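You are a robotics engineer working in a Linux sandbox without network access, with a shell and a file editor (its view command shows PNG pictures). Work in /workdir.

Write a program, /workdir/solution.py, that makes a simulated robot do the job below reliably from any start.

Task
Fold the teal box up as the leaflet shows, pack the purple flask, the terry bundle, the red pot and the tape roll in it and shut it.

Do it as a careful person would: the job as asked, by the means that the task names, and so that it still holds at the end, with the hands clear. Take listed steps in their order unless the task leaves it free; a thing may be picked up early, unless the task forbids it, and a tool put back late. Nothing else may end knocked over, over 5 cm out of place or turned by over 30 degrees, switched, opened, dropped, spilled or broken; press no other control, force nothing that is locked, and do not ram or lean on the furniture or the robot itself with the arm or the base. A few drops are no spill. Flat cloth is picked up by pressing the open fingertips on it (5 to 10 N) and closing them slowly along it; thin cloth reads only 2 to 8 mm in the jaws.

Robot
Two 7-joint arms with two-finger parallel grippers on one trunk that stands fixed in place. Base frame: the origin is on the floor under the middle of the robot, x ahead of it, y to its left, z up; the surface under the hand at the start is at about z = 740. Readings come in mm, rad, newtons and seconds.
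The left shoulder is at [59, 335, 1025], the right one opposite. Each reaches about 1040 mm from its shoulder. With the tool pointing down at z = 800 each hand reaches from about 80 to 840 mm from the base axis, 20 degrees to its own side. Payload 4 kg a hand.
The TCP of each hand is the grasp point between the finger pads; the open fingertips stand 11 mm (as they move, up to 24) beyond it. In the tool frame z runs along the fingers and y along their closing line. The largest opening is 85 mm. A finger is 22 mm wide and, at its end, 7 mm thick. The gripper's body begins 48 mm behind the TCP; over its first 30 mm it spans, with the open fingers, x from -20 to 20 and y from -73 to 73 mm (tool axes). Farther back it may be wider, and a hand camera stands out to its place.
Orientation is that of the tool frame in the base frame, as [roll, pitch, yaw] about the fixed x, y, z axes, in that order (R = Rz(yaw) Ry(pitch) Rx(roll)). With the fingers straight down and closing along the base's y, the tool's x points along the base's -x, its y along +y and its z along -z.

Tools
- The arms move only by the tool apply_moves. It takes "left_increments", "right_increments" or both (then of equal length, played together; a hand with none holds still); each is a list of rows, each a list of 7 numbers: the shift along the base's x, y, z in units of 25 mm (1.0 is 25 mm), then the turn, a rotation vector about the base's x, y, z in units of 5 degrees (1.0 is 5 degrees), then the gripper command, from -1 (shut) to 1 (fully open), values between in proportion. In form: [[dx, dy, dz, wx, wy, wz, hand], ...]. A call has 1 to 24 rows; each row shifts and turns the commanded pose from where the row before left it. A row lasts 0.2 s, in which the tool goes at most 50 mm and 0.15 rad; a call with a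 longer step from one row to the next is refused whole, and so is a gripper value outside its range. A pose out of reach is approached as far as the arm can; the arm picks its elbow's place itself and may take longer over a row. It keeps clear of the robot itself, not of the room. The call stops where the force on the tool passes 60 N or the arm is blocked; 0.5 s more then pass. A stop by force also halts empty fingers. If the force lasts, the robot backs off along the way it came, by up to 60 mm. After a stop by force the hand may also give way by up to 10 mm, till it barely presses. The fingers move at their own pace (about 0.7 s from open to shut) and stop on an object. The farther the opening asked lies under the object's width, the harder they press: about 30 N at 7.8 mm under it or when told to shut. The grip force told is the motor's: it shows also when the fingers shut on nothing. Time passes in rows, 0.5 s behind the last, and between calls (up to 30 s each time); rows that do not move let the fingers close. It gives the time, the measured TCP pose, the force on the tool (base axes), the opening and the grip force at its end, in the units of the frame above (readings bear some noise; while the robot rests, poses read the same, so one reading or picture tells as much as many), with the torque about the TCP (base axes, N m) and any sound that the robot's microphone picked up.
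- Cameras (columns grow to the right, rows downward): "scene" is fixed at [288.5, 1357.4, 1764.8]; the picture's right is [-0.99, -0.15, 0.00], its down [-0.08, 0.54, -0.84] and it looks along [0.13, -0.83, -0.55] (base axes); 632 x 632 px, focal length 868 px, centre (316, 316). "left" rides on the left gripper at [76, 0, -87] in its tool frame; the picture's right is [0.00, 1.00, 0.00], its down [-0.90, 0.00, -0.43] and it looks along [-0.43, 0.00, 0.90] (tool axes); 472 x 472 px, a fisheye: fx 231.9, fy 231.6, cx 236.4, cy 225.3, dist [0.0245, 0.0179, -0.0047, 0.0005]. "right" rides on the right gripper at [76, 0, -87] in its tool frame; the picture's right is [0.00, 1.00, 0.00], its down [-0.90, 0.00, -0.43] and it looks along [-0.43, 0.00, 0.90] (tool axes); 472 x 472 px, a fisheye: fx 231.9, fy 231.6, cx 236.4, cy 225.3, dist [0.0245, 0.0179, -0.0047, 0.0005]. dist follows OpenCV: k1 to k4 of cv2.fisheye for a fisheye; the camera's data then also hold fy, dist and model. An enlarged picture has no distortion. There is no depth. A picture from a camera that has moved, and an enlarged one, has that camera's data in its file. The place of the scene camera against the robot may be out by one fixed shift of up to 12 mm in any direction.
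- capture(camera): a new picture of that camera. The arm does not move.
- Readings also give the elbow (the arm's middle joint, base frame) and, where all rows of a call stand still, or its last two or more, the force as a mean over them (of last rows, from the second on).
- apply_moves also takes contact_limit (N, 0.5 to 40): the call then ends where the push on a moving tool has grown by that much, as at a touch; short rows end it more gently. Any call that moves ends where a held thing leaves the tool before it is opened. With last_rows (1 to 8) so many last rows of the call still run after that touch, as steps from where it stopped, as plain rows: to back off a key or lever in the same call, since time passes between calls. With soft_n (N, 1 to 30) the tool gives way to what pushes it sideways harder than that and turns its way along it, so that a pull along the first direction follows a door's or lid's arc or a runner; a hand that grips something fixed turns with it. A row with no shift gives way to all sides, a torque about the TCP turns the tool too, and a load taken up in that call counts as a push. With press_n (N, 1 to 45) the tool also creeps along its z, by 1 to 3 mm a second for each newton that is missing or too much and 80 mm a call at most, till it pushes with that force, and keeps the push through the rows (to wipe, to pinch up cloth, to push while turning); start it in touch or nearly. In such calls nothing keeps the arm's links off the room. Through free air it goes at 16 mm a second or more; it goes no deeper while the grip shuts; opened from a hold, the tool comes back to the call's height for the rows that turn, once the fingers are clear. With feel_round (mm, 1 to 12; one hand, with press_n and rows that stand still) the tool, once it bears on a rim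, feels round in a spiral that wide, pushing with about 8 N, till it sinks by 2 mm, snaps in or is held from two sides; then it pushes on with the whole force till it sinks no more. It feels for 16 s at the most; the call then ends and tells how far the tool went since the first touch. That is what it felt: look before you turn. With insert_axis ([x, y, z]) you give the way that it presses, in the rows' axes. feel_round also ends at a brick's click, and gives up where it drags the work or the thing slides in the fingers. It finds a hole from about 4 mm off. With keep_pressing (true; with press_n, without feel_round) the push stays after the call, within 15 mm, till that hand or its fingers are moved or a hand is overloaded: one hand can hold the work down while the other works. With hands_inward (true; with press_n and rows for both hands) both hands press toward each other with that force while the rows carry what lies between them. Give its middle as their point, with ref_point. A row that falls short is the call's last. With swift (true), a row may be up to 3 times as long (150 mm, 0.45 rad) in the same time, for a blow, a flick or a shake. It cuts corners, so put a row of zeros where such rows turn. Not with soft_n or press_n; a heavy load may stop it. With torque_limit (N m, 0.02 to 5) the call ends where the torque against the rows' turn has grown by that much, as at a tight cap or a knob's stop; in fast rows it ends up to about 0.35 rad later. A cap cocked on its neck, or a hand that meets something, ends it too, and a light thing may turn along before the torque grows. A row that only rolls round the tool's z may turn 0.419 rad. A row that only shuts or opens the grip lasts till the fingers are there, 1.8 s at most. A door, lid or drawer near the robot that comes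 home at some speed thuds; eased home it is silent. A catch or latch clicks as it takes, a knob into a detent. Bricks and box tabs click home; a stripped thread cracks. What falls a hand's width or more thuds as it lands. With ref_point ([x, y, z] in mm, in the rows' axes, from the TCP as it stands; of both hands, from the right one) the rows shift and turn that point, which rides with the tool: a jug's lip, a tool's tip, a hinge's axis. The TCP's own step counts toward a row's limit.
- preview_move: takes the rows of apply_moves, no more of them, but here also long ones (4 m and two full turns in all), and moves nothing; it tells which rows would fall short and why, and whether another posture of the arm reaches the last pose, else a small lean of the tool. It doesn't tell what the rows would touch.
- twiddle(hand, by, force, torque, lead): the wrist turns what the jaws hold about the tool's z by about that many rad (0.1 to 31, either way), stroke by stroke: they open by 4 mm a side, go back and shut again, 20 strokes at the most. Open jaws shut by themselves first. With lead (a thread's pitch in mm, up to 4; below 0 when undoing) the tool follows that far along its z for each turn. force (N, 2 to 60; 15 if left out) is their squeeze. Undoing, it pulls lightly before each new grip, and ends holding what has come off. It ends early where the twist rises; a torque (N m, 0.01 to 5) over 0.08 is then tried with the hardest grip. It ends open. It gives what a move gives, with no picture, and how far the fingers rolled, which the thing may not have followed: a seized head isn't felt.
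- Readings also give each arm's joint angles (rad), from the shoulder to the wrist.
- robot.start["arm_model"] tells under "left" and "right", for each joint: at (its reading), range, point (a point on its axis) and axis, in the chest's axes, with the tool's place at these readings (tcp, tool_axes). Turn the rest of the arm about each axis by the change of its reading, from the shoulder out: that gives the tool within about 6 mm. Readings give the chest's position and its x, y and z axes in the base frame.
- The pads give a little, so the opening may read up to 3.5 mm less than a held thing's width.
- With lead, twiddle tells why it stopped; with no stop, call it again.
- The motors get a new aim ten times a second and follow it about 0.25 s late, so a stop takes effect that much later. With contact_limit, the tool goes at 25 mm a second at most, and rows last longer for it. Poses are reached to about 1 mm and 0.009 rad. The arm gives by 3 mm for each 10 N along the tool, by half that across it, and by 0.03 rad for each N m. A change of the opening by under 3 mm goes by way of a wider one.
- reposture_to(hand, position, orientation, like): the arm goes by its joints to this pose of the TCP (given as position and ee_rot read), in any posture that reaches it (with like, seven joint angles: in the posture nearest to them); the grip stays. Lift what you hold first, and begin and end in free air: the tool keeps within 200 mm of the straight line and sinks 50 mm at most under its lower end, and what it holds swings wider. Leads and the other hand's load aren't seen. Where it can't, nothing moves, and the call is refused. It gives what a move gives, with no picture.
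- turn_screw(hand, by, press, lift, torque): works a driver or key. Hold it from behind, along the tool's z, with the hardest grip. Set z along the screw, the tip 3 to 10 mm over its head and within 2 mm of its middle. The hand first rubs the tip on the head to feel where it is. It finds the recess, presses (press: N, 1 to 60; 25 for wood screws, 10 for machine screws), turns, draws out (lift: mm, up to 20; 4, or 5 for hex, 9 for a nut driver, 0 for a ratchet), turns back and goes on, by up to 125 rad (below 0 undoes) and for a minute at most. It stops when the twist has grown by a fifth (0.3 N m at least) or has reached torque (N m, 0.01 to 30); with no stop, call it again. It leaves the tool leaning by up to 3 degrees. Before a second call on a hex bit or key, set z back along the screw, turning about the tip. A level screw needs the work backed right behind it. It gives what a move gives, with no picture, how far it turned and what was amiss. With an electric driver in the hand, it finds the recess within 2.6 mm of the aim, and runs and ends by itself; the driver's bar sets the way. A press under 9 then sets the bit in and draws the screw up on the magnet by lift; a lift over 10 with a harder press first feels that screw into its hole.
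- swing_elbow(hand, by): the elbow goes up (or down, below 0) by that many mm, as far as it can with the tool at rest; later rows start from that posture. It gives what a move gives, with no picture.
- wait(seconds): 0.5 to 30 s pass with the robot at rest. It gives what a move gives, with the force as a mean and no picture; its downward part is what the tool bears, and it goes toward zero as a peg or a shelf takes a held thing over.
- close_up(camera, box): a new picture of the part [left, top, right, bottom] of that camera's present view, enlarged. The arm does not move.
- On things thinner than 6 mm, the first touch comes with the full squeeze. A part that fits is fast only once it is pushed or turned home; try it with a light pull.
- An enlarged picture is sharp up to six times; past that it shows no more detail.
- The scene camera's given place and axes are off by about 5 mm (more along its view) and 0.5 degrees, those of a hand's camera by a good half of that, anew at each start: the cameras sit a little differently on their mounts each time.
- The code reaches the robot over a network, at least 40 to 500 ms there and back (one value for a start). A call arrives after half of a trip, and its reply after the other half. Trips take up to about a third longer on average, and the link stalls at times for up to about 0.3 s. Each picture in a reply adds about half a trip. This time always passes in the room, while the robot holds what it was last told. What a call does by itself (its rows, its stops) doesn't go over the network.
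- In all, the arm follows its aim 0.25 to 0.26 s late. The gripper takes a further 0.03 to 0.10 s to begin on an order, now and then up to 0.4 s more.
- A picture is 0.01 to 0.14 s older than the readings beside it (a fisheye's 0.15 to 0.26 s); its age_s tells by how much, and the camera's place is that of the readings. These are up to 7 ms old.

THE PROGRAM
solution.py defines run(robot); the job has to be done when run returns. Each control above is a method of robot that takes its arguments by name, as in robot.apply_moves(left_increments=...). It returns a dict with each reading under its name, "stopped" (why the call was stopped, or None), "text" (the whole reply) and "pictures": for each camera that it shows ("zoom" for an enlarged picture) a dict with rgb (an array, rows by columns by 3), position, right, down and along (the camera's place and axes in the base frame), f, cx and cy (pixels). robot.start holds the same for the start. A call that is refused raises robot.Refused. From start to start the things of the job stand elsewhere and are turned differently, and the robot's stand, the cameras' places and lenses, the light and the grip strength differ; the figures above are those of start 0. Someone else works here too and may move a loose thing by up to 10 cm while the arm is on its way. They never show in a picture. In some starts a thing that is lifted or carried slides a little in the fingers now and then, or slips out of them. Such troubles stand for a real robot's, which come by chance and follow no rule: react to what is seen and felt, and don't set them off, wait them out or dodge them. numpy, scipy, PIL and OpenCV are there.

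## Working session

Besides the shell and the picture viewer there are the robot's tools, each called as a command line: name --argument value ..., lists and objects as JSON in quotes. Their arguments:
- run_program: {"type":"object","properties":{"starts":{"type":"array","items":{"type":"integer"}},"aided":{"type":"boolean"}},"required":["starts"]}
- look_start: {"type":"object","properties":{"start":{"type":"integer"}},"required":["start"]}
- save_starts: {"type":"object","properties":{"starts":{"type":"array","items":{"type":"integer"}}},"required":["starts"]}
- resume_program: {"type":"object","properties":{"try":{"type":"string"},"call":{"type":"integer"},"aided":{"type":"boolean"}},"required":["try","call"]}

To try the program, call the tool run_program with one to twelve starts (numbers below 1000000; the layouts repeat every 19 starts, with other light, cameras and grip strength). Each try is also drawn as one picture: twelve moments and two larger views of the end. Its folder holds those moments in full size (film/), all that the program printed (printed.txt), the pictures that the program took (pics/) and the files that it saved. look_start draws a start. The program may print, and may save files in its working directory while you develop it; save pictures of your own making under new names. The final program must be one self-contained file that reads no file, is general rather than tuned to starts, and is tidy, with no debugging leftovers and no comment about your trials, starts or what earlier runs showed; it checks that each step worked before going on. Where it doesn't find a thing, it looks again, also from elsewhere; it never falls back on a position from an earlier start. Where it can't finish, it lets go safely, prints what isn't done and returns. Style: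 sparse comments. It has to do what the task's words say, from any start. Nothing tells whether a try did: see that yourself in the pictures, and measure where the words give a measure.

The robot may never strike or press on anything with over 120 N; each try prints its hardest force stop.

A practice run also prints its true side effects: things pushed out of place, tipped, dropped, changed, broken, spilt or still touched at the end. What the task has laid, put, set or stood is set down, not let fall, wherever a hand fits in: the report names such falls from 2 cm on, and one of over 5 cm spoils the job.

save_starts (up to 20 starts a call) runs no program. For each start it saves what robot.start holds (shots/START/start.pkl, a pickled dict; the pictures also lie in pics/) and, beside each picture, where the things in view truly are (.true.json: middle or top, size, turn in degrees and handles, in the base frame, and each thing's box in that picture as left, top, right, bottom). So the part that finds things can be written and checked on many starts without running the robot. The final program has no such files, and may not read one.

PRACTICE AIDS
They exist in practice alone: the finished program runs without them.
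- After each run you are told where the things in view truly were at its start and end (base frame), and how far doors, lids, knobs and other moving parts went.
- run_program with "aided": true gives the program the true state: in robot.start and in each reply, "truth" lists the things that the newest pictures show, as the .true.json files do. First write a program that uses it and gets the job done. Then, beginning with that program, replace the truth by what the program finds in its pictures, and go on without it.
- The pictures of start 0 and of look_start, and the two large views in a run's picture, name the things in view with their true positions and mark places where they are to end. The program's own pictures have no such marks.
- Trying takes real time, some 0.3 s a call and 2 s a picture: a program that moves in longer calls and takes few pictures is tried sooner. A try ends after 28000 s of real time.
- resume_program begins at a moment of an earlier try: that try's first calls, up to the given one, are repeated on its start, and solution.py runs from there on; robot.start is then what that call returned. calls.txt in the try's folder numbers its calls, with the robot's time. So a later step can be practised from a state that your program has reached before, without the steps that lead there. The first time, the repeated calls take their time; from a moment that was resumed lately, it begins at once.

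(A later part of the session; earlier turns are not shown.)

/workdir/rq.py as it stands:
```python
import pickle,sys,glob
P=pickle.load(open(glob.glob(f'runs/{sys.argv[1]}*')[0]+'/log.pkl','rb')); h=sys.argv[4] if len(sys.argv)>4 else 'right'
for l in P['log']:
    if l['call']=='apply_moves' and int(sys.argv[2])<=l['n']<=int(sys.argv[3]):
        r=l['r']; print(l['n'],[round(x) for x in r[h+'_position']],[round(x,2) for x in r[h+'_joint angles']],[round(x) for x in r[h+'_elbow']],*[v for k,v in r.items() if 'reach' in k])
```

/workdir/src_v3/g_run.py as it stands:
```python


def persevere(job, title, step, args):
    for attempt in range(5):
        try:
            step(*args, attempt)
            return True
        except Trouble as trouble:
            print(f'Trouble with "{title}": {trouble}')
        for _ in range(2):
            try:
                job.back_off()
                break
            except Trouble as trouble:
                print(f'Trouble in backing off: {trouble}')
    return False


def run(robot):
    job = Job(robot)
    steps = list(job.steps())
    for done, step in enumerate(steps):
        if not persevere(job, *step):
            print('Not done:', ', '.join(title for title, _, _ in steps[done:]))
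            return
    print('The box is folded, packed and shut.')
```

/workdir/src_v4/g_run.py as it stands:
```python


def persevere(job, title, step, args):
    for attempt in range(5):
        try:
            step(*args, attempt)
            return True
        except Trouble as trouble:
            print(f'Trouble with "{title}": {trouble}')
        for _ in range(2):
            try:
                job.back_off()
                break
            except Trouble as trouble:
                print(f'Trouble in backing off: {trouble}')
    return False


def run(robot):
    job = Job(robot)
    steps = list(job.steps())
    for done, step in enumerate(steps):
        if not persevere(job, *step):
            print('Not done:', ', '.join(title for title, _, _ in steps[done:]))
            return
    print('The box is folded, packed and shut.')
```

```bash
cd /workdir; cat src/d_arms.py; cat src/g_run.py
```

```text
# ---------------------------------------------------------------- moving

ORIGIN = (0., 0., 0.)
ROLL_RANGE = (-205, 135)
UPPER_ARM, FOREARM, WRIST_BEHIND_TIP = 421., 314., 333.
HOME_ROLL = {'left': -180, 'right': 180}
HOME_JOINTS = [-.3, .4, -.7, 1.7, .25, 1.2, 2.6]


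def pose(u, v, z, az, lean=(0, 0), w=0, push=(0, 0, 0)):
    """A hand's pose: its fingertips, the side its camera is on, its lean, its opening, and the push (N) it gives."""
    return np.array([u, v, z, az, *lean, w, *push], float)


def raised(p, z):
    return np.r_[p[:2], z, p[3:7], 0, 0, 0]


def tool_axes(p):
    return spin((-p[5], p[4], 0), 1) @ spin(Z, p[3]) @ np.diag([1., -1., -1.])


def oriented(point, axes, az, w):
    """The pose with these tool axes, its roll taken nearest to `az`."""
    up = -axes[:, 2]
    lean = up[:2] * np.degrees(1 / np.sinc(np.arccos(min(up[2], 1.)) / np.pi))
    x = spin((-lean[1], lean[0], 0), -1) @ axes[:, 0]
    return pose(*point, az + (np.degrees(np.arctan2(x[1], x[0])) - az + 180) % 360 - 180, lean, w)


def opened(p, w, back=0.):
    """The pose with this opening, drawn back along its fingers."""
    return np.r_[p[:3] - back * tool_axes(p)[:, 2], p[3:6], w, p[7:]]


def aside(p, y):
    """The pose shifted along the closing line of its fingers."""
    return np.r_[p[:3] + y * tool_axes(p)[:, 1], p[3:]]


def tcp(p):
    return p[:3] - tool_axes(p)[:, 2] * tip_length(p[6])


def increments(path):
    """The rows of apply_moves that lead through these poses."""
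    return [np.r_[(tcp(b) - tcp(a)) / 25, Rotation.from_matrix(tool_axes(b) @ tool_axes(a).T).as_rotvec(degrees=True) / 5,
                  np.clip(b[6] / 42.5 - 1, -1, 1)].round(5).tolist() for a, b in zip(path, path[1:])]


def hand_points(p):
    """Corners of the fingers, the knuckles, the body and the camera."""
    half = p[6] / 2
    corners = [(11, half + 7, 0), (-11, half + 7, 0), (11, half + 14, -24), (-11, half + 14, -24),
               (20, min(half + 26, 73), -51), (-20, min(half + 26, 73), -51), (100, 25, -95), (-58, 65, -100)]
    return np.array([(x, y * s, z) for x, y, z in corners for s in (-1, 1)]) @ tool_axes(p).T + p[:3]


def hand_gap(p, points):
    """How far these points stay from the fingers and from the space between them."""
    x, y, z = ((points - p[:3]) @ tool_axes(p)).T
    gaps = np.maximum(abs(x) - np.interp(-z, (24, 51), (11, 20)), abs(y) - p[6] / 2 - np.interp(-z, (0, 24, 51), (7, 14, 26)))
    return gaps[z < 3].min(initial=99)


class Arms:
    """Moves the hands through poses that are given in a frame lying on the table."""

    def __init__(self, robot):
        self.robot, self.now, self.model = robot, robot.start, robot.start['arm_model']
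        self.clicks, self.stuck = 0, set()
        self.aim = {hand: np.r_[0, 0, 0, HOME_ROLL[hand], 0, 0, min(self.opening(hand), 85.)] for hand in HANDS}
        self.shoulder = {hand: np.add(self.model[hand]['point'][1], self.now['chest position']) for hand in HANDS}
        for hand in HANDS:
            self.resync(hand)

    def note(self, reply):
        self.now = reply
        self.clicks += str(reply.get('heard', '')).count('click')

    def wait(self, seconds):
        self.note(self.robot.wait(seconds=seconds))

    def opening(self, hand):
        return self.now[hand + '_opening']

    def force(self, hand, place=ORIGIN):
        return np.array(self.now.get(hand + '_mean force', self.now[hand + '_ft_force'])) @ spin(Z, place[2])

    def measured(self, hand):
        axes = Rotation.from_euler('xyz', self.now[hand + '_ee_rot']).as_matrix()
        az, w = self.aim[hand][[3, 6]]
        return oriented(self.now[hand + '_position'] + axes[:, 2] * tip_length(w), axes, az, w)[:7]

    def resync(self, hand):
        self.aim[hand] = self.measured(hand)

    def repose(self, hand, x, y, z):
        """Bring the hand over this point in the posture that all the moves are planned for."""
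        upright = self.shoulder[hand] + (300, 0, 50)
        for way in ([(x, y, TABLE + z)], [upright, (x, y, TABLE + z)]):
            try:
                for position in way:
                    self.note(self.robot.reposture_to(hand=hand, position=[float(c) for c in position],
                                                      orientation=[np.pi, 0., np.pi], like=HOME_JOINTS))
            except self.robot.Refused:
                continue
            finally:
                self.aim[hand][3] = HOME_ROLL[hand]
                self.resync(hand)
            if abs(np.subtract(self.now[hand + '_joint angles'], HOME_JOINTS)).max() < 1.8:
                self.stuck.discard(hand)
                return
        raise Trouble(f'the {hand} arm cannot take its working posture')

    def where(self, hand, place=ORIGIN):
        """The measured fingertips with the commanded turn and opening."""
        aim = self.aim[hand]
        lean = np.r_[aim[4:6], 0] @ spin(Z, place[2])
        return pose(*from_base(place, self.measured(hand)[:3]), aim[3] - place[2], lean[:2], aim[6])

    def give(self, hand):
        """How far the fingertips give way for each newton, in the arm's present posture."""
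        model, tip = self.model[hand], self.measured(hand)
        turn, shift, levers = np.eye(3), np.array(self.now['chest position'], float), []
        for axis, point, zero, angle in zip(model['axis'], model['point'], model['at'], self.now[hand + '_joint angles']):
            levers.append(np.cross(turn @ axis, tip[:3] - turn @ point - shift))
            joint = spin(axis, np.degrees(angle - zero))
            turn, shift = turn @ joint, shift + turn @ (point - joint @ point)
        levers, z = np.array(levers), tool_axes(tip)[:, 2]
        return levers.T @ levers / 1e6 + .18 * np.eye(3) + .12 * np.outer(z, z)

    def move(self, place, step=30., still=0, touch=None, press=None, **ways):
        """Play each named hand's poses, then `still` rows at rest. With `touch` (N), tells whether it touched."""
        turn, goals = spin(Z, place[2]), {}
        for hand, way in ways.items():
            give = self.give(hand) @ turn
            goals[hand] = [np.r_[to_base(place, p[:3]) + give @ p[7:], p[3] + place[2], turn[:2, :2] @ p[4:6], p[6]]
                           for p in np.atleast_2d(way)]
        limits = {key: force for key, force in (('contact_limit', touch), ('press_n', press)) if force}
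        return self.play(goals, step, still, limits)

    def play(self, goals, step, still, limits):
        paths = {hand: [self.aim[hand]] for hand in goals}
        for i in range(max(map(len, goals.values())) + still):
            legs = {hand: (paths[hand][-1], way[min(i, len(way) - 1)]) for hand, way in goals.items()}
            count = max(max(np.linalg.norm(tcp(b) - tcp(a)) / step, np.linalg.norm(b[3:6] - a[3:6]) / 7.5)
                        for a, b in legs.values())
            for hand, (a, b) in legs.items():
                paths[hand] += list(np.linspace(a, b, max(int(np.ceil(count - 1e-6)), 1) + 1)[1:])
        total = min(map(len, paths.values())) - 1
        for first in range(0, total, 24):
            rows = {hand + '_increments': increments(path[first:first + 25]) for hand, path in paths.items()}
            try:
                self.note(self.robot.apply_moves(**rows, **limits))
            except self.robot.Refused as refusal:
                raise Trouble(f'a move was refused: {refusal}')
            stop = self.now['stopped']
            slid = re.search(r'row (\d+).*left the tool', stop or '')
            last = min(first + (int(slid[1]) if slid else 24), total)
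            self.aim.update({hand: path[last] for hand, path in paths.items()})
            halt = stop or next((key for key in self.now if 'out of reach' in key), None)
            if not halt:
                continue
            rest = {hand: [aim] for hand, aim in self.aim.items()}
            for hand in HANDS if stop else goals:
                self.resync(hand)
            if slid:
                # Card that slides between the fingers stops a call too; the caller checks what it holds.
                return self.play(rest | {hand: path[last:] for hand, path in paths.items()}, step, 0, limits)
            if stop and 'contact_limit' in limits:
                return True
            self.stuck.update(hand for hand in HANDS if halt.startswith(hand + ' hand out of reach'))
            raise Trouble(halt)
        return False




def persevere(job, title, step, args):
    for attempt in (0, 1, 2, 3, 4, 4, 4, 4):
        try:
            step(*args, attempt)
            return True
        except Trouble as trouble:
            print(f'Trouble with "{title}": {trouble}')
        for _ in range(2):
            try:
                job.back_off()
                break
            except Trouble as trouble:
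                print(f'Trouble in backing off: {trouble}')
    return False


def run(robot):
    job = Job(robot)
    steps = list(job.steps())
    for done, step in enumerate(steps):
        if not persevere(job, *step):
            print('Not done:', ', '.join(title for title, _, _ in steps[done:]))
            return
    print('The box is folded, packed and shut.')
```

```bash
cd /workdir; sed -n 1,400p src/f_job.py
```

```text
# ---------------------------------------------------------------- the job

SLOTS = {'purple flask': (-34, 16, 90), 'terry bundle': (34, -39, 90), 'red pot': (-24, -56, 90), 'tape roll': (27, 40, 90)}
CARRY = 72.
OVER_FRONT = pose(0, 110, 140, 90)
FRONT_RAISED, FRONT_ROLLED, FRONT_LATCHED = (dict(front=front, top=top, inner=inner) for front, top, inner in (
    (48., 38., 12.), (51., 52., 60.), (90., 86., 94.)))
FRONT_SHAPES = [dict(front=front, top=0., inner=0.) for front in (0., 8., 16., 24., 32.)] + [FRONT_RAISED, FRONT_ROLLED, FRONT_LATCHED]
LID_SHAPES = [dict(back=back, lid=lid) for back in (15., 30., 45., 60., 75.) for lid in (0., 15., 30., 45., 60.)] + [
    dict(back=88., lid=lid, flap=flap) for lid, flap in ((55., 60.), (65., 60.), (72., 45.), (75., 85.), (82., 85.), (91., 87.))]


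def any_angle(name, most=120):
    return [{name: angle} for angle in np.linspace(0, most, int(most // 6) + 1)]


def front_edge(wall, roll, reach=48.):
    """(v, z) of a point on the inner wall, with the front wall and its roll at these angles."""
    return (89, 1.5) + 51.3 * ray(wall) + 6.7 * ray(wall + roll / 2) + reach * ray(wall + roll)


def astride(v, z, w, lean=0):
    """The left hand astride the front wall, placed by the face of its inner finger."""
    return aside(pose(48, v, z, 0, (8, lean), w), -w / 2)


def lid_point(back, lid, reach=168., flap=0., beyond=0.):
    """(v, z) of a point on the lid, or `beyond` its end on the flap."""
    return ((89, 1.5) + 51 * ray(back) + reach * ray(back + lid) + beyond * ray(back + lid + flap)) * (-1, 1)


class Job:
    def __init__(self, robot):
        self.robot, self.arms = robot, Arms(robot)
        self.cameras = {hand: Camera(robot.start['pictures'][hand]) for hand in HANDS}
        self.place, self.room, self.carrying = None, None, None
        self.folds, self.things, self.holding = {}, {}, {}
        self.packed, self.upset = [], []

    # -- looking

    def look(self, *hands):
        self.arms.wait(.5)
        for hand in HANDS:
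            if self.arms.where(hand)[2] > 60 and np.linalg.norm(self.arms.force(hand)) < 2.5:
                self.arms.resync(hand)
        return [View(self.cameras[hand], self.robot.capture(camera=hand)['pictures'][hand], self.arms.opening(hand)) for hand in hands]

    def likeliest(self, views, place, shapes):
        return max(shapes, key=lambda shape: sum(view.agreement(panel_frames(place, self.folds | shape)) for view in views))

    def fit(self, views, place, shapes):
        shape = self.likeliest(views, place, shapes)
        folds = {**self.folds, **shape}
        loose = [name for name in (*SIDES, *PINCHES, 'back', 'lid') if name in folds]
        if folds.get('front', 90) < 80:
            loose += ['front', 'top', 'inner'] if folds['top'] else ['front']
        place, folds, spread, count = fit_box(views, place, folds, loose)
        frames = panel_frames(place, folds)
        inside = np.concatenate([view.votes[view.paint(view.faces(frames)[1], .5) > 0] for view in views])
        if count < 30 or (spread > (2.5, 1.2, .6)).any() or (inside < -.9).sum() > .04 * (inside > .9).sum():
            return False
        self.place = place
        self.folds.update({name: folds[name] for name in shape})
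        return True

    def locate(self, *hands, shapes=({},)):
        """Find the box afresh, and which of these sets of folds it shows."""
        views = self.look(*hands)
        if not self.fit(views, self.place, shapes):
            views += self.look(*(hand for hand in HANDS if hand not in hands))
            if not any(self.fit(views, search_box(views, self.folds, self.place, span), shapes)
                       for span in ((20, 20, 8), (100, 100, 30))):
                raise Trouble('the box is not in plain view')
        return views

    def confirm(self, hand, shapes=({},)):
        """Look at the box while the other hand holds it."""
        before = self.place
        view = self.locate(hand, shapes=shapes)[0]
        if (abs(self.place - before) > (9, 9, 4)).any():
            raise Trouble('the box has moved')
        return view

    def review(self, shapes=({},)):
        """Take the hands off and look at everything."""
        self.stand_by(left=None, right=None)
        self.note_things(self.locate('left', 'right', shapes=shapes))

    def note_things(self, views):
        spots = {name: Sighting(views, name).flat() for name in THINGS}
        seen = {name: spot for name, spot in spots.items() if spot is not None}
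        self.things.update(seen)
        return seen

    def survey(self, attempt):
        x = 440 + 35 * attempt
        self.arms.repose('right', x, -160 - 20 * attempt, 270)
        self.arms.repose('left', x, 230, 260)
        views = self.look(*HANDS)
        self.place = search_box(views, {}, (500, -140, -10), (130, 160, 40))
        x, y = np.clip(self.place[:2], (380, -300), (500, 50))
        self.arms.move(ORIGIN, left=pose(x - 20, y + 200, 190, 0), right=pose(x - 20, y - 170, 190, 0))
        views += self.look(*HANDS)
        errors = [camera.error for camera in self.cameras.values()]
        self.place, _, _, count = fit_box(views, self.place, {}, errors=errors)
        start = self.robot.start
        wide = views + [View(self.cameras[hand], start['pictures'][hand], start[hand + '_opening']) for hand in HANDS]
        edge, leaflet = find_table_edge(wide, self.place[0] - 60), find_leaflet(wide, self.place[0] + 60)
        if count < 300 or edge is None or leaflet is None:
            raise Trouble("the blank, the table's edge or the leaflet is not in plain view")
        self.room = Room(edge, leaflet, self.arms.shoulder)
        self.note_things(views)

    # -- small moves

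    def move(self, **options):
        return self.arms.move(self.place, **options)

    def bearable(self, hand, push):
        """The push, cut down to what the arm's give allows."""
        return push * min(1, 26 / np.linalg.norm(self.arms.give(hand) @ spin(Z, self.place[2]) @ push))

    def hold(self, hand, spot, bias=(0, 0), force=36.):
        """Press the card to the table with shut fingers."""
        if self.holding.get(hand) is spot:
            return
        self.move(**{hand: [raised(spot, 110), raised(spot, 75)]})
        if self.move(**{hand: raised(spot, spot[2] + 8)}, touch=12):
            raise Trouble('something is in the way of the holding fingers')
        self.holding[hand] = spot
        self.move(**{hand: [spot, np.r_[spot[:7], self.bearable(hand, force * np.r_[bias, -1])]]}, step=5, still=2)
        if self.arms.force(hand)[2] < 10:
            raise Trouble('the holding fingers do not press on the card')

    def release(self, hand, w):
        here = self.arms.where(hand)
        here[6] = w
        self.arms.move(ORIGIN, still=2, **{hand: here})

    def withdraw(self, *hands, z=130):
        """Take the hands straight up."""
        if 'left' in hands and self.holding.get('left') is TRAY_GRIP:
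            self.release('left', 32)
        here = {hand: self.arms.where(hand) for hand in hands}
        pressing = [hand for hand in hands if self.holding.pop(hand, None) is not None]
        if pressing:
            self.arms.move(ORIGIN, step=14, **{hand: [here[hand], raised(here[hand], here[hand][2] + 14)] for hand in pressing})
        low = {hand: raised(p, z) for hand, p in here.items() if p[2] < z - 25}
        if low:
            self.arms.move(ORIGIN, **low)

    def stand_by(self, **rolls):
        """Take the named hands to their own ends of the box, and roll them there."""
        x, y, yaw = self.place
        spots = {'left': (min(x, 470), max(y + 230, 40), 160),
                 'right': (np.clip(x, 440, 520), *((y - 400, 240) if self.folds.get('back') else (y - 290, 170)))}
        ways = {}
        self.withdraw(*rolls)
        for hand, az in rolls.items():
            old = self.arms.aim[hand][3]
            ways[hand] = [pose(*spots[hand], old), pose(*spots[hand], old if az is None else az + yaw)]
        self.arms.move(ORIGIN, **ways)

    def slide_flat(self, places):
        """Slide the blank under a finger at each of its ends; it lags them a little."""
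        ways = {}
        for hand, point in (('left', (0, 175, 0)), ('right', (40, -292, 0))):
            track = carry(places, point)[:, 0, :2]
            home = self.arms.shoulder[hand][:2] - track
            distance = np.linalg.norm(home, axis=1).max()
            lean = home[len(home) // 2] / distance * np.clip((distance - 620) / 5, 0, 35)
            az = np.clip(self.arms.aim[hand][3], *((-180, 90) if hand == 'left' else (-90, 180)))
            pull = (track[-1] - track[-2]) / (np.linalg.norm(track[-1] - track[-2]) + .1)
            ways[hand] = [pose(*point, 4, az, lean, push=(*(3.5 * pull * (i > 0)), -10)) for i, point in enumerate(track)]
        for z in (130, 10):
            self.arms.move(ORIGIN, **{hand: raised(way[0], z) for hand, way in ways.items()})
        self.holding = {hand: way[0] for hand, way in ways.items()}
        self.arms.move(ORIGIN, step=10, still=1, **{hand: way[:1] * 2 + way for hand, way in ways.items()})
        self.withdraw(*HANDS)

    def slide_tray(self, places):
        """Slide the box through these places by its front wall."""
        self.stand_by(left=TRAY_GRIP[3], right=None)
        self.pinch_front(TRAY_GRIP)
        u, v, z, az = TRAY_GRIP[:4]
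        self.arms.move(ORIGIN, step=12, still=1, left=[pose(*to_base(place, (u, v, 0))[:2], z, az + place[2]) for place in places])
        self.release('left', 32)

    def drag(self, goal):
        self.withdraw(*HANDS)
        if self.folds.get('front', 0) > 80:
            self.slide_tray(np.linspace(self.place, goal, 9))
        else:
            self.slide_flat(np.linspace(self.place, goal + .17 * (goal - self.place), 9))
        self.place = goal
        self.stand_by(left=None)
        self.note_things(self.locate('right', 'left'))

    def make_room(self, step):
        """Slide the box to where the hands can do this step, and put aside what lies in the way."""
        for _ in range(6):
            here = self.place[None]
            loose = {name: spot for name, spot in self.things.items() if name not in self.packed}
            gaps = {name: crowding(step, here, name, spot)[0] for name, spot in loose.items()}
            free = min(gaps.values(), default=9) > 3
            if free and -26 < self.place[2] < 19 and self.room.margin(step, here, self.folds)[0] >= 0:
                return
            goal = self.room.best_place(step, self.place, self.folds, loose)
            way = np.linspace(self.place, goal, 6)
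            for name, spot in loose.items():
                gap = crowding(step, way, name, spot)
                if gap[-1] < 8 or gap.min() < min(gaps[name], 0) - 4:
                    self.put_aside(name, *self.size_up(name))
            if (abs(goal - self.place) > (5, 8, 2)).any():
                self.drag(goal)
            elif free:
                return
        raise Trouble('there is no room to work in')

    # -- folding

    def lift_edge(self, hand, crease, force, top=32):
        """Press on the cut edge and take it up by friction, so that the crease keeps a bend. Tells whether it held."""
        finger, width = crease.finger, crease.width
        self.move(**{hand: finger(width + 6, 4)})
        self.move(**{hand: [finger(width + 6, 0, 0, -3), finger(width, 0, 1, -3), finger(width, 0, force, -4)]}, step=3, still=2)
        force += np.clip(force - self.arms.force(hand, self.place)[:2] @ crease.out, -5, 5)
        way = []
        for angle in range(0, top + 1, 4):
            c, s = ray(angle)
            bend = min(angle / 15, 1) * 220 / width
            way.append(finger(width * c + 1.5 * s, 1.5 + width * s - 1.5 * c, force * c + bend * s, bend * c - force * s))
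        self.move(**{hand: way}, step=4, still=2)
        held = np.linalg.norm(self.arms.force(hand)) > 2.5
        self.move(**{hand: [finger(width * .9, width * .45), finger(width + 6, width * .35), finger(width + 6, 1.5)]}, step=8)
        return held

    def push_over(self, crease, overfold):
        """Take the panel well past upright and keep it there a while, as it springs back."""
        finger, width = crease.finger, crease.width

        def behind(angle):
            c, s = ray(angle)
            if angle <= 90:
                return finger(width * c + 1.5 * s, max(width * s - 7.5, 1), np.interp(angle, (10, 35, 70), (13, 9, 5)))
            return finger((width - 9) * c + 1.5 * s, 1.5 + (width - 9) * s - 1.5 * c, 220 / width * s, 220 / width * c)

        self.move(right=[finger(width, 1), behind(10)], step=5)
        self.move(right=[behind(angle) for angle in np.linspace(15, overfold, 27)], still=2)
        self.arms.wait(12)
        self.move(right=[behind(angle) for angle in np.linspace(overfold, 95, 7)] + [finger(26, width - 9), finger(26, 120)])

    def side_stands(self, name):
        self.stand_by(left=None)
        self.move(right=SIDES[name].finger(-120, 130))
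        self.note_things(self.locate('right', 'left', shapes=any_angle(name)))
        return self.folds[name] >= 78

    def fold_side(self, name, attempt):
        side = SIDES[name]
        if attempt and self.side_stands(name):
            return
        self.make_room(name)
        self.stand_by(left=side.holder[3], right=side.az)
        self.move(left=raised(side.holder, 130), right=side.finger(side.width, 130))
        self.hold('left', side.holder, .25 * side.out)
        self.confirm('right')
        self.move(right=[side.finger(side.width + 6, z) for z in (70, 4)])
        force = min(16, .65 * self.arms.force('left')[2]) + attempt
        if self.folds.get(name, 0) < 9 and not any(self.lift_edge('right', side, force + more) for more in (0, -2, 2.5)):
            raise Trouble('the fingers slid off the edge')
        self.push_over(side, 148 + 3 * attempt)
        if not self.side_stands(name):
            raise Trouble(f'it stands at only {self.folds[name]:.0f} degrees')

    def fold_ear(self, hand, su, sv):
        """Sweep the ear in with the opening fingers, then pinch it back against its side."""
        def inner(u, v, z, w):
            return pose(su * (u + w / 2), sv * v, z, 90 * sv, (0, 8 * sv), w)

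        self.move(**{hand: [inner(125, 141, 100, 10), inner(125, 141, 11, 10)]})
        self.move(**{hand: [inner(*p) for p in ((99, 141, 11, 20), (76, 136, 11, 30), (76, 136, 11, 30), (60, 120, 11, 46),
                                                (50, 102, 11, 54), (44, 90, 11, 54), (44, 75, 16, 54), (48, 62, 21, 50))]}, step=7)
        self.move(**{hand: [inner(86.5 - w, 62, 25, w) for w in (36, 30, 24, 18, 13)]}, still=3)
        self.move(**{hand: [inner(62, 62, 25, 25), inner(52, 62, 25, 35)]
                     + [inner(44, v, z, 52) for v, z in ((62, 25), (80, 25), (105, 25), (105, 100))]}, step=12)

    def fold_ears(self, sv, attempt):
        hand, other, spot = ('left', 'right', BACK_HOLD) if sv > 0 else ('right', 'left', FRONT_HOLD)
        if attempt:
            self.review()
        self.make_room('front ears' if sv > 0 else 'back ears')
        self.stand_by(**{hand: 90 * sv, other: spot[3]})
        self.hold(other, spot, force=25)
        for su in (-1, 1):
            for tried in range(3):
                self.move(**{hand: pose(45 * su, 125 * sv, 120, 90 * sv, (0, 8 * sv), 30)})
                self.folds['ear', su, sv] = ear_angle(self.confirm(hand), self.place, self.folds, su, sv)
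                if self.folds['ear', su, sv] > 76:
                    break
                if tried == 2:
                    raise Trouble('an ear does not stay folded')
                self.fold_ear(hand, su, sv)
                self.folds['ear', su, sv] = 88.

    def inspect_front(self):
        self.withdraw('left')
        self.move(left=OVER_FRONT)
        self.confirm('left', FRONT_SHAPES)

    def raise_front(self):
        def face(v, z):
            return pose(0, v + 11, z, 90)

        for force in (10, 12.5, 8.5, 11):
            if self.folds['front'] < 5:
                self.move(left=face(201, 70))
                self.lift_edge('left', FRONT, force, 44)
                self.inspect_front()
        if self.folds['front'] < 5:
            raise Trouble('the fingers slid off the edge')
        self.move(left=[face(206, 100), face(206, 3)])
        self.move(left=[face(188, 1.5)] + [face(*(front_edge(a, min(a, 20)) - (np.interp(a, (20, 60), (6, 1)), 13)))
                                           for a in range(8, 69, 4)] + [face(105, 85)], step=7, still=1)
        arc = [(75, 20), (85, 20)] + [(90, roll) for roll in range(22, 105, 8)]
        self.move(left=[face(*(front_edge(a, roll, 38) + 2 * ray(a + roll - 90) - (3, 0))) for a, roll in arc]
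                  + [face(50, 48)], step=8, still=12)
        self.move(left=[face(*p) for p in ((55, 70), (75, 82), (100, 85), (135, 80), (160, 80), (160, 130))] + [OVER_FRONT], step=12)
        self.folds.update(self.likeliest(self.look('left'), self.place, FRONT_SHAPES[:-1]))
        if not self.folds['top']:
            raise Trouble('it did not come up')

    def roll_front(self):
        self.move(left=[astride(165, 130, 40, 12), astride(165, 70, 40, 12)])
        self.folds.update(FRONT_ROLLED)
        self.move(left=[astride(*p, 12) for p in ((130, 72, 50), (100, 76, 60), (70, 76, 66), (56, 66, 70), (52, 54, 70))], step=8)
        self.move(left=[astride(*p) for p in ((50, 42, 60, 8), (51, 31, 52, 4), (54, 23, 42, 2), (60, 16, 32))], step=5)

    def squeeze_front(self):
        """Rising as they shut, the fingers draw the tabs up off the floor and bring them over their slots."""
        for _ in range(3):
            self.move(left=[astride(64, 13, 27), astride(68, 13, 23)], still=1)
            self.move(left=[astride(72, 15, 19), astride(76, 18, 15)] + [astride(86, z, 0) for z in range(20, 31, 2)], still=1)
            if self.arms.opening('left') < 7.5:
                raise Trouble('the inner wall has not gone in')
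            if self.arms.opening('left') < 12:
                self.move(left=self.arms.where('left', self.place), still=1)
                return
        raise Trouble('the inner wall is stuck')

    def press_tabs(self, force):
        """Press on the wall's top and ease the grip, so that the tabs drop into their slots."""
        spot, aside_wall = pose(-55, 84, 57, -90, (-12, 0)), pose(-55, 5, 110, -90, (-12, -10))
        self.withdraw('right', z=100)
        self.move(right=[aside_wall, raised(spot, 100)])
        self.hold('right', spot, force=force)
        for w in (5, 9, 14):
            if not self.arms.clicks:
                self.release('left', w)
        self.withdraw('right', z=110)
        self.move(right=aside_wall)

    def fold_front(self, attempt):
        if attempt:
            self.review(FRONT_SHAPES)
        if not self.arms.clicks:
            if not self.folds.get('top'):
                self.make_room('front wall')
            self.stand_by(left=90, right=FRONT.holder[3])
            self.hold('right', FRONT.holder)
            self.inspect_front()
            if not self.folds['top']:
                self.raise_front()
            if self.folds['front'] < 80:
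                self.roll_front()
            else:
                self.move(left=[astride(64, 130, 40), astride(64, 60, 40), astride(64, 16, 32)], step=12)
            for force in (32, 38, 44):
                self.hold('right', FRONT.holder)
                self.squeeze_front()
                if not self.arms.clicks:
                    self.press_tabs(force)
                if self.arms.clicks:
                    break
            self.release('left', 40)
        self.review((FRONT_ROLLED, FRONT_LATCHED))
        if self.folds['front'] < 80:
            self.arms.clicks = 0
            raise Trouble('the tabs did not stay in their slots')

    def pinch_front(self, grip):
        clear = opened(grip, 32, 70)
        self.move(left=[raised(clear, 140), clear])
        if self.move(left=opened(grip, 32), touch=12):
            raise Trouble('the fingers met something beside the front wall')
        self.move(left=grip, still=3)
        if not 6 < self.arms.opening('left') < 14:
            raise Trouble('the front wall is not between the fingers')
```

```bash
cd /workdir; sed -n 400,746p src/f_job.py
```

```text
    def take_tray(self, step, attempt):
        """Hold the box by its front wall, where this step has room, and see how its lid stands."""
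        if attempt:
            self.review(any_angle('back', 48))
        self.make_room(step)
        if self.holding.get('left') is not TRAY_GRIP:
            self.stand_by(left=TRAY_GRIP[3], right=None)
            self.pinch_front(TRAY_GRIP)
            self.holding['left'] = TRAY_GRIP
        self.inspect_open_lid('back', 48)

    def inspect_open_lid(self, name, most):
        self.move(right=pose(-50, -330, 250, 60, (0, -15), 50))
        self.confirm('right', any_angle(name, most))
        return self.folds[name]

    def near_lid(self, grip, w, back):
        clear = opened(grip, w, back)
        self.move(right=[raised(clear, clear[2] + 60), clear])

    def pinch_lid(self, grip):
        self.move(right=opened(grip, self.arms.aim['right'][6]), step=15)
        self.carry_lid([grip], still=3)

    def carry_lid(self, way, **options):
        self.move(right=way, **options)
        if self.arms.opening('right') < 1.5:
            raise Trouble('the card is not between the fingers')

    def let_lid_go(self):
        here = opened(self.arms.where('right', self.place), 50)
        clear = opened(here, 50, 60)
        self.move(right=[here] * 3 + [clear, raised(clear, clear[2] + 60)])

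    def raise_back(self, attempt):
        """Tip the box to lift its lid off the table, take the flap and carry it up."""
        self.take_tray('back wall', attempt)
        tip = max(TIP - self.folds['back'], 0)
        back = self.folds['back'] - SAG * tip / TIP
        grip = tipped(pinching('flap', back), tip)
        self.near_lid(grip, 70, 60)
        self.move(left=[tipped(TRAY_GRIP, a) for a in np.linspace(0, tip, 10)], still=2)
        try:
            self.pinch_lid(grip)
        except Trouble:
            self.move(left=[tipped(TRAY_GRIP, a) for a in np.linspace(tip, 0, 10)], right=opened(grip, 70, 60))
            raise
        way = np.linspace((tip, back), (0, 35), 10)
        self.carry_lid([tipped(pinching('flap', b), a) for a, b in way], left=[tipped(TRAY_GRIP, a) for a, _ in way])
        self.carry_lid([pinching('flap', a) for a in range(40, 91, 5)], still=20)
        self.move(right=[pinching('flap', a) for a in range(85, 34, -5)])
        self.let_lid_go()
        if self.inspect_open_lid('back', 48) < 22:
            raise Trouble('it sank back')

    def fold_in_air(self, name, attempt):
        folded, least = PINCHES[name].folded, PINCHES[name].least
        stays = .68 * (folded[1] - 20)
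        self.take_tray(name, attempt)
        if attempt and self.inspect_open_lid(name, stays) >= least:
            return
        start = self.folds['back'], self.folds.get(name, 0)
        self.near_lid(pinching(name, *start), 50, 45)
        self.pinch_lid(pinching(name, *start))
        self.carry_lid([pinching(name, *angles) for angles in np.linspace(start, np.add(folded, (0, 2 * attempt)), 28)], still=1)
        self.arms.wait(12)
        self.move(right=[pinching(name, *angles) for angles in np.linspace(folded, (start[0], stays), 10)])
        self.let_lid_go()
        if self.inspect_open_lid(name, stays) < least:
            raise Trouble(f'it stands at only {self.folds[name]:.0f} degrees')

    # -- packing

    def floor_at(self, spot):
        return 3. * (abs(from_base(self.place, (*spot[:2], 0))[:2]) < 84).all()

    def obstacles(self, name):
        """Points on the standing card and round the tops of the other things."""
        points = [card_points(self.place, self.folds)]
        for other, spot in self.things.items():
            if other != name:
                corners = np.vstack(THINGS[other][3])
                outline = along(cv2.convexHull(np.float32(corners[:, :2]))[:, 0], 6)
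                points.append(to_base(spot, np.insert(outline, 2, corners[:, 2].max(), axis=1)))
        points = np.vstack(points)
        return points[points[:, 2] > TABLE + 12]

    def best_grip(self, name, spot, lift=0., pitch=0.):
        """The left hand's pose on a thing, in the thing's frame, with most room round it; and that room."""
        length, width = THINGS[name][:2]
        obstacles = from_base(spot, self.obstacles(name))
        if length > width or abs(pitch) > 20:
            rolls = np.arange(-360, 361, 180) - np.round(spot[2] / 180) * 180
        else:
            rolls = np.arange(-270, 180, 15) + self.place[2] - spot[2]
        rolls = [az for az in rolls if ROLL_RANGE[0] <= az + spot[2] <= ROLL_RANGE[1]]
        options = []
        for az, tilt, cant, slack in product(rolls, (0, -10, 10, -20, 20), (0, -8, 8), (24, 12, 8)):
            z = max(lift, self.floor_at(spot)) + 4 + .19 * abs(tilt) + .5 * abs(cant)
            grip = pose(0, 0, z, az, tilt * ray(az) + cant * ray(az + 90), width + slack)
            gap = min(hand_gap(grip, obstacles), 12)
            margin = self.room.pose_margin('left', np.array([spot]), grip)[0]
            awkward = .25 * abs(tilt) + .8 * abs(cant) + .01 * abs(az + spot[2] + 150) - .4 * slack
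            options.append((3 * min(margin, 5) + gap + 2 * min(gap, 0) - awkward, grip, gap))
        return max(options, key=lambda option: option[0])[1:]

    def spot_thing(self, name):
        """Look for a thing from where the left hand is, then from several places over the table."""
        x, y = self.things.get(name, (480, 200))[:2]
        for station in (None, (min(x, 620), y, 190, -180), (*self.place[:2], 200, -180), (450, 230, 260, -180),
                        (520, 200, 230, -90), (430, 400, 260, -180), (430, -100, 280, -180)):
            if station:
                self.withdraw('left')
                self.arms.move(ORIGIN, left=pose(*station))
            if name in self.note_things(self.look('left')):
                return self.things[name].copy()
        raise Trouble(f'the {name} is nowhere to be seen')

    def size_up(self, name):
        """Look at a thing from three sides. Returns its spot, its lift off the table and its pitch."""
        self.stand_by(right=None)
        self.withdraw('left')
        for _ in range(4):
            x, y = self.things[name][:2]
            views = []
            for az in (90, -60, -180):
                self.arms.move(ORIGIN, left=pose(min(x, 600), y, 140, az, w=85))
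                views += self.look('left')
            self.note_things(views)
            lie = Sighting(views, name).anyhow()
            if lie is None:
                self.spot_thing(name)
                continue
            self.things[name] = lie[:3]
            if np.hypot(lie[0] - x, lie[1] - y) < 60:
                return lie[:3], lie[3], lie[4]
        raise Trouble(f'the {name} is not in plain view')

    def nudge(self, name, spot, lift):
        """Draw a thing away from what hems it in, under the shut fingertips."""
        obstacles = self.obstacles(name)[:, :2]
        goal = max((spot[:2] + 18 * ray(a) for a in range(0, 360, 20)),
                   key=lambda goal: np.linalg.norm(obstacles - goal, axis=1).min())
        top = pose(*spot[:2], lift, self.place[2] - 180)
        self.arms.move(ORIGIN, left=[raised(top, 140), raised(top, lift + 70)])
        self.arms.move(ORIGIN, left=top, touch=3)
        self.arms.move(ORIGIN, left=np.r_[goal, self.arms.where('left')[2:]], step=1.2, press=4)
        self.arms.resync('left')
        self.review()

    def bear(self, name, spot, way, **options):
        touched = self.arms.move(spot, left=way, **options)
        if self.arms.opening('left') < self.arms.aim['left'][6] + 2.5:
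            self.carrying = None
            self.things[name][:2] = self.arms.where('left')[:2]
            raise Trouble(f'the {name} has slipped out of the fingers')
        return touched

    def aim_at(self, name):
        """Bring the left hand over a thing that lies flat on the table. Returns its spot and the grip."""
        length, width = THINGS[name][:2]
        self.withdraw('left')
        spot = self.things[name] if name in self.things else self.spot_thing(name)
        for _ in range(4):
            grip = self.best_grip(name, spot)[0]
            self.arms.move(spot, left=[raised(grip, 120), raised(grip, 75)])
            old, spot = spot, self.spot_thing(name)
            symmetry = 1e-3 if length == width else 180 if name == 'terry bundle' else 360
            spot[2] += np.round((old[2] - spot[2]) / symmetry) * symmetry
            if np.hypot(*(spot - old)[:2]) < 15 and abs(spot[2] - old[2]) < 20 and self.arms.where('left')[2] < 90:
                return spot, grip
        raise Trouble(f'the {name} keeps moving')

    def lift(self, name, spot, grip):
        width = THINGS[name][1]
        if name not in self.upset:
            self.upset.append(name)
        self.arms.move(spot, left=raised(grip, grip[2] + 55))
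        if self.arms.move(spot, left=grip, touch=8):
            raise Trouble(f'the fingers met something beside the {name}')
        grip[6] = width - 18
        self.arms.move(spot, left=grip, still=3)
        if self.arms.opening('left') < grip[6] + 2.5:
            raise Trouble(f'the {name} is not between the fingers')
        self.carrying = name, grip, spot
        self.bear(name, spot, raised(grip, grip[2] + CARRY), step=16)

    def set_down(self, name, grip, spot, force=4):
        z = 4 + .19 * np.hypot(*grip[4:6]) + self.floor_at(spot)
        self.bear(name, spot, raised(grip, grip[2] + CARRY), step=20)
        self.bear(name, spot, raised(grip, z + 52), step=16)
        self.bear(name, spot, raised(grip, z - 8), touch=force)
        if self.arms.where('left')[2] > z + 16:
            self.bear(name, spot, raised(grip, grip[2] + CARRY), step=16)
            raise Trouble(f'something is in the way of the {name}')
        self.let_go()
        self.things[name] = np.array(spot, float)
        self.upset.remove(name)

    def let_go(self):
        self.release('left', self.arms.opening('left') + 9)
        self.carrying = None
        self.arms.move(ORIGIN, left=raised(self.arms.where('left'), 110), step=16)

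    def put_aside(self, name, spot, lift, pitch):
        """Take a thing, however it lies, and lay it flat on a free part of the table."""
        grip, gap = self.best_grip(name, spot, lift, pitch)
        for _ in range(2):
            if gap < 0:
                self.nudge(name, spot, lift)
                spot, lift, pitch = self.size_up(name)
                grip, gap = self.best_grip(name, spot, lift, pitch)
        self.arms.move(spot, left=raised(grip, 140))
        self.lift(name, spot, grip)
        leaning = abs(pitch) > 20
        if leaning:
            # The hand takes out some of the pitch; the table turns the thing the rest of the way in the fingers.
            grip[4] = np.clip(grip[4] - pitch, -25, 25)
        spots = np.array(list(product(np.arange(self.room.edge + 90, 640, 15), np.arange(200., 341, 14), spot[2:])))
        gaps = [np.hypot(*(spots - place).T[:2]) for other, place in self.things.items() if other != name]
        merit = np.min(gaps + [np.full(len(spots), 125.)], axis=0) - .05 * np.hypot(*(spots[:, :2] - (450, 270)).T)
        merit += 3 * np.minimum(self.room.pose_margin('left', spots, grip), 15)
        self.carrying = name, grip, spots[merit.argmax()]
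        self.set_down(*self.carrying, force=20 if leaning else 4)

    def check_packed(self):
        self.withdraw('left')
        self.move(left=pose(0, 30, 150, np.clip(self.arms.where('left', self.place)[3], -180, 90), w=70))
        views = self.locate('left')
        self.note_things(views)
        for name in list(self.packed):
            slot = to_base(self.place, (*SLOTS[name][:2], 0))
            spot = Sighting(views, name).flat(3, slot)
            if spot is None or np.hypot(*(spot - slot)[:2]) > 11:
                self.packed.remove(name)
                self.upset.append(name)
        if self.upset:
            raise Trouble(f'the {self.upset[0]} is not in its place')

    def put_in(self, name):
        self.stand_by(right=None)
        spot, grip = self.aim_at(name)
        self.lift(name, spot, grip)
        u, v, yaw = SLOTS[name]
        if name == 'purple flask':
            az = (yaw + grip[3] + 180) % 360 - 180
        else:
            az = 90 if grip[4:6] @ ray(grip[3]) * v < 0 else -90
        self.set_down(name, grip, (*to_base(self.place, (u, v, 0))[:2], self.place[2] + az - grip[3]))
        self.packed.append(name)
        self.check_packed()

    def pack(self, names, attempt):
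        if attempt:
            self.review()
        for name in list(self.upset):
            spot, lift, pitch = self.size_up(name)
            if lift > 9 or abs(pitch) > 20 or crowding('lid', self.place[None], name, spot)[0] < 3:
                self.put_aside(name, spot, lift, pitch)
            else:
                self.upset.remove(name)
        self.make_room('lid')
        if attempt:
            self.check_packed()
        for name in names:
            if name not in self.packed:
                self.put_in(name)

    # -- shutting

    def shut(self, attempt):
        def behind(back, lid, reach, lean, w, force=0.):
            inward = ray(back + lid + 90) * (-1, 1)
            return aside(pose(0, *(lid_point(back, lid, reach) - 1.5 * inward), 0, (0, -lean), w,
                              (0, *(force * inward))), w / 2 + 5)

        def face(v, z, lean=0):
            return pose(0, v + 11, z, -90, (0, lean))

        self.stand_by(left=-180, right=0)
        if self.inspect_lid():
            return
        self.pinch_front(LOW_TRAY_GRIP)
        under = np.clip(self.folds['back'] + self.folds['lid'] - 8, 8, 24)
        self.move(right=[pose(0, -350, 240, 0, (0, -45)), behind(under, 0, 215, 55, 0), behind(under, 0, 150, 55, 0)])
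        self.move(right=[behind(a, np.interp(a, (50, 90), (0, 10)), 150, np.interp(a, (30, 90), (55, 40)), 0) for a in range(25, 91, 5)])
        self.move(right=[behind(90, a, np.interp(a, (10, 40), (150, 70)), 45, np.interp(a, (10, 40), (0, 78)), 2) for a in range(15, 46, 5)]
                  + [behind(90, 45, 70, 48, 78, 3), behind(90, 52, 70, 44, 78, 3)], still=1)
        self.move(left=[opened(LOW_TRAY_GRIP, 26, back) for back in (0, 0, 45)]
                  + [pose(-81, 156, 81, -180, (-43, 0)), pose(-40, 170, 90, -90, (0, 15)), pose(0, 160, 72, -90, (0, 10))])
        self.move(right=[behind(90, a, 70, np.interp(a, (45, 72), (48, 33)), 78, 3) for a in (55, 60, 65, 70, 72)], still=1)
        self.move(left=[face(115, 64), face(90, 60), face(75, 59)], step=6, still=1)
        self.move(right=[behind(90, a, 70, 31, 78, 7) for a in (75, 78, 81)], left=[face(76, 58), face(78, 58), face(80, 58)], still=2)
        self.move(left=[face(100, 62), face(100, 110), face(40, 110, 10), face(40, 85, 10)])
        self.move(left=face(45, 52, 10), right=behind(90, 88, 70, 29, 78, 3), step=4, still=2)
        here = self.arms.where('right', self.place)
        self.move(right=[here + np.r_[0, v, z, [0] * 7] for v, z in ((-10, 15), (-50, 100))])
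        self.move(left=[face(45, 70, 10), face(100, 150, 10)], step=8)
        self.folds.update(LID_SHAPES[-1])
        self.stand_by(right=None)
        # Each grip on the front wall has eased its inner half up a little.
        self.hold('left', WALL_TOP, force=32)
        self.arms.wait(12)
        self.withdraw('left')
        if not self.inspect_lid():
            raise Trouble('it has sprung open')

    def inspect_lid(self):
        """Tells whether the lid is shut."""
        self.move(left=[pose(-40, 200, 170, -180), pose(-70, 110, 170, -180)])
        self.locate('left', 'right', shapes=LID_SHAPES)
        return self.folds['back'] + self.folds['lid'] > 174

    def steps(self):
        yield 'look round', self.survey, ()
        for su, which in ((-1, 'near'), (1, 'far')):
            yield f'fold the {which} side', self.fold_side, (('side', su),)
        yield 'fold the back ears', self.fold_ears, (-1,)
        yield 'fold the front ears', self.fold_ears, (1,)
        yield 'fold the front wall', self.fold_front, ()
        yield 'raise the back wall', self.raise_back, ()
        for su, which in ((-1, 'near'), (1, 'far')):
            yield f'fold the {which} wing', self.fold_in_air, (('wing', su),)
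        yield 'fold the flap', self.fold_in_air, ('flap',)
        for count, name in enumerate(SLOTS, 1):
            yield f'pack the {name}', self.pack, (list(SLOTS)[:count],)
        yield 'shut the lid', self.shut, ()

    def back_off(self):
        """Set down what is carried, let go of the card and take the hands up."""
        if self.carrying:
            with suppress(Trouble):
                self.set_down(*self.carrying)
        if self.carrying:
            with suppress(Trouble):
                self.arms.move(ORIGIN, left=raised(self.arms.where('left'), 0), touch=4)
            self.let_go()
        for hand in sorted(HANDS, key=self.holding.__contains__):
            if self.arms.opening(hand) > 1.5:
                self.release(hand, np.clip(self.arms.opening(hand) + 14, 44, 85))
            if hand in self.arms.stuck:
                with suppress(Trouble):
                    self.withdraw(hand, z=200)
                self.arms.repose(hand, 440, self.arms.shoulder[hand][1], 270)
            self.withdraw(hand)
        self.look()
```

```bash
cd /workdir; python3 rq.py 059_start300 360 369 left; echo; python3 rq.py 059_start311 342 351 left; cat runs/059_start300/printed.txt | tail -30; cat runs/059_start311/printed.txt | tail -30
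```

```text
362 [356, 52, 846] [1.17, 0.56, -0.11, 2.4, 1.75, 0.76, 0.28] [150, 126, 1379]
363 [402, 48, 795] [1.06, 0.74, -0.07, 2.35, 2.02, 0.77, 0.11] [204, 84, 1335]
364 [402, 48, 796] [1.06, 0.74, -0.07, 2.35, 2.02, 0.77, 0.11] [204, 87, 1335]
365 [402, 47, 796] [1.06, 0.74, -0.07, 2.35, 2.02, 0.77, 0.11] [204, 87, 1335]
366 [402, 48, 796] [1.06, 0.74, -0.07, 2.35, 2.02, 0.77, 0.11] [204, 87, 1335]
367 [402, 48, 796] [1.06, 0.74, -0.07, 2.35, 2.02, 0.77, 0.11] [204, 87, 1335]
368 [375, 102, 838] [0.87, 0.61, -0.33, 2.53, 1.97, 0.9, 0.15] [219, 151, 1369] row 7 (row 7: joint 4 at its end (1 is at the shoulder); short by 19.0 mm and 0.0 rad)
369 [376, 101, 957] [0.79, 0.16, -0.35, 2.38, 1.36, 0.71, 0.94] [112, 286, 1443]

344 [200, -78, 844] [1.52, 0.73, -0.31, 1.94, 1.1, 1.11, 0.5] [80, 51, 1341]
345 [248, -78, 795] [1.47, 0.82, -0.22, 1.97, 1.25, 0.97, 0.43] [98, 26, 1312]
346 [247, -78, 795] [1.47, 0.82, -0.22, 1.97, 1.25, 0.97, 0.43] [95, 25, 1314]
347 [248, -79, 795] [1.47, 0.82, -0.22, 1.97, 1.25, 0.97, 0.43] [97, 25, 1311]
348 [248, -78, 795] [1.47, 0.82, -0.22, 1.97, 1.25, 0.97, 0.43] [98, 24, 1313]
349 [248, -78, 795] [1.47, 0.82, -0.22, 1.97, 1.24, 0.98, 0.43] [98, 24, 1313]
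350 [215, -53, 831] [1.52, 0.72, -0.27, 2.04, 1.17, 1.03, 0.43] [79, 54, 1346] row 6 (row 6: the arm would meet the robot's body; short by 21.0 mm and 0.0 rad)
351 [217, -53, 830] [1.51, 0.72, -0.27, 2.05, 1.17, 1.03, 0.42] [82, 60, 1340]
  TROUBLE pack the terry bundle the terry bundle is not between the fingers @ 286 pack [1414, 1390, 1331]
   size ter [183 296 14] tilt 0 est pitch 0 err [-1 0 2] yaw 1 gap 12
   in pur[-36 24 16] ter[34 -39 17] red[-26 -57 15] tap[25 42 12]
  TROUBLE shut the lid left hand out of reach, approached as far as the arm can @ 368 shut [1436, 1551, 865]
  TROUBLE shut the lid left hand out of reach, approached as far as the arm can @ 385 shut [1436, 1551, 865]
  TROUBLE shut the lid left hand out of reach, approached as far as the arm can @ 402 shut [1436, 1551, 865]
  TROUBLE shut the lid left hand out of reach, approached as far as the arm can @ 419 shut [1436, 1551, 865]
  TROUBLE shut the lid left hand out of reach, approached as far as the arm can @ 437 shut [1436, 1551, 865]
end 443 1024.9
   in pur[-36 25 16] ter[35 -36 17] red[-24 -57 15] tap[24 41 12]
  TROUBLE shut the lid left hand out of reach, approached as far as the arm can @ 350 shut [1436, 1551, 865]
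  TROUBLE shut the lid left hand out of reach, approached as far as the arm can @ 368 shut [1436, 1551, 865]
  TROUBLE shut the lid left hand out of reach, approached as far as the arm can @ 386 shut [1436, 1551, 865]
  TROUBLE shut the lid left hand out of reach, approached as far as the arm can @ 398 shut [1430, 1141, 1551]
  TROUBLE shut the lid left hand out of reach, approached as far as the arm can @ 408 shut [1430, 1141, 1551]
end 412 862.3
```

```bash
cd /workdir; ls runs | tail -50 | tr '\n' ' '; echo; ls runs/059_start300; cat rq.py; cat mk.py; cat t15.py; cat inside.py
```

```text
044_start12 044_start14 044_start15 044_start16 044_start17 044_start18 044_start21 044_start26 044_start28 044_start29 045_start32 046_start32 047_start32 048_start32 049_start32 050_start11 050_start12 050_start18 050_start21 050_start26 050_start28 050_start29 051_start11 051_start12 051_start14 051_start16 051_start17 051_start25 051_start26 052_start190 052_start191 052_start193 052_start194 052_start195 052_start198 052_start199 053_start16 054_start14 055_start14 056_start14 057_start14 058_start14 059_start300 059_start301 059_start302 059_start303 059_start306 059_start311 059_start313 059_start314 
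calls.txt
dev.txt
film
film.png
log.pkl
pics
printed.txt
solution.py
import pickle,sys,glob
P=pickle.load(open(glob.glob(f'runs/{sys.argv[1]}*')[0]+'/log.pkl','rb')); h=sys.argv[4] if len(sys.argv)>4 else 'right'
for l in P['log']:
    if l['call']=='apply_moves' and int(sys.argv[2])<=l['n']<=int(sys.argv[3]):
        r=l['r']; print(l['n'],[round(x) for x in r[h+'_position']],[round(x,2) for x in r[h+'_joint angles']],[round(x) for x in r[h+'_elbow']],*[v for k,v in r.items() if 'reach' in k])
"""mk.py [from=RUN:title] [last=title] [tries=n] [exp=file]"""
import sys,glob,pickle,base64,zlib,py_compile
o=dict(a.split('=',1) for a in sys.argv[1:]); src=''.join(open(f).read() for f in sorted(glob.glob('/workdir/src/[a-f]_*.py')))
state='';first='';n=0
if 'from' in o:
    run,key=o['from'].split(':'); d=glob.glob(f'/workdir/runs/{run}*')[0]; M=pickle.load(open(d+'/log.pkl','rb'))['marks']
    first=[k for k in M if key in k][0]; n,st=M[first]; state=base64.b64encode(zlib.compress(st)).decode(); print('resume',d.split('/')[-1],n,first)
src+=f"N0={n}; QUIET={o.get('quiet',1)}; STATE={state!r}; FIRST={o.get('first',first)!r}; LAST={o.get('last','')!r}; TRIES={o.get('tries',2)}; TRACE={o.get('trace','')!r}; TSTEP={o.get('tstep','')!r}\n"+open('/workdir/dev/tail.py').read()
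if 'exp' in o: src+=open(o['exp']).read()
open('/workdir/solution.py','w').write(src); py_compile.compile('/workdir/solution.py',doraise=True)
from replay import *
np.set_printoptions(precision=0,suppress=True,linewidth=160)
sh={'left':np.array([59,335,1025.]),'right':np.array([59,-335,1025.])}
rooms=[Room(e,l,sh) for e,l in ((200,(np.array([639,-162]),-3.5,213)),(199,(np.array([652,-276]),-5.5,213)),(350,(np.array([790,-173]),3.5,214)),(298,(np.array([699,-171]),-2.5,210)),(298,(np.array([720,-121]),-18.5,213)))]
f={**{('side',s):90 for s in(-1,1)},**{('ear',a,b):90 for a in(-1,1) for b in(-1,1)},**FRONT_LATCHED}
for R in rooms:
    p=np.array([470,-150,-4.]); o=''
    for s in AFTER_LATCH:
        F=f if s=='back wall' else {**f,'back':31}
        if R.margin(s,p[None],F)[0]<0: p=R.best_place(s,p,F,{})
        o+=f' | {p} {R.margin(s,p[None],F)[0]:.0f} n{(R.margin(s,PLACES,F)>8).sum()}'
    print(o)
print([R.stretch('right',np.array([[392,-144,-8.],[416,-143,-8],[373,-129,-4]]),pinching(('wing',-1),31,a))[0] for a in (0,24,48)])
import sys,glob,json,numpy as np
from PIL import Image, ImageDraw
ims=[]
for d in sorted(sum((glob.glob(f'runs/{r}*') for r in sys.argv[1:]),[])):
    P=sorted(glob.glob(d+'/pics/*_left.png'))
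    row=Image.new('RGB',(600,300))
    for i,p in enumerate((P[-3],P[-1])): row.paste(Image.open(p).crop((60,20,412,372)).resize((300,300)),(300*i,0))
    ImageDraw.Draw(row).text((4,4),d[5:],fill='yellow'); ims.append(row)
W=Image.new('RGB',(1200,300*((len(ims)+1)//2)))
for i,r in enumerate(ims): W.paste(r,(600*(i%2),300*(i//2)))
W.save('/tmp/inside.png')
```

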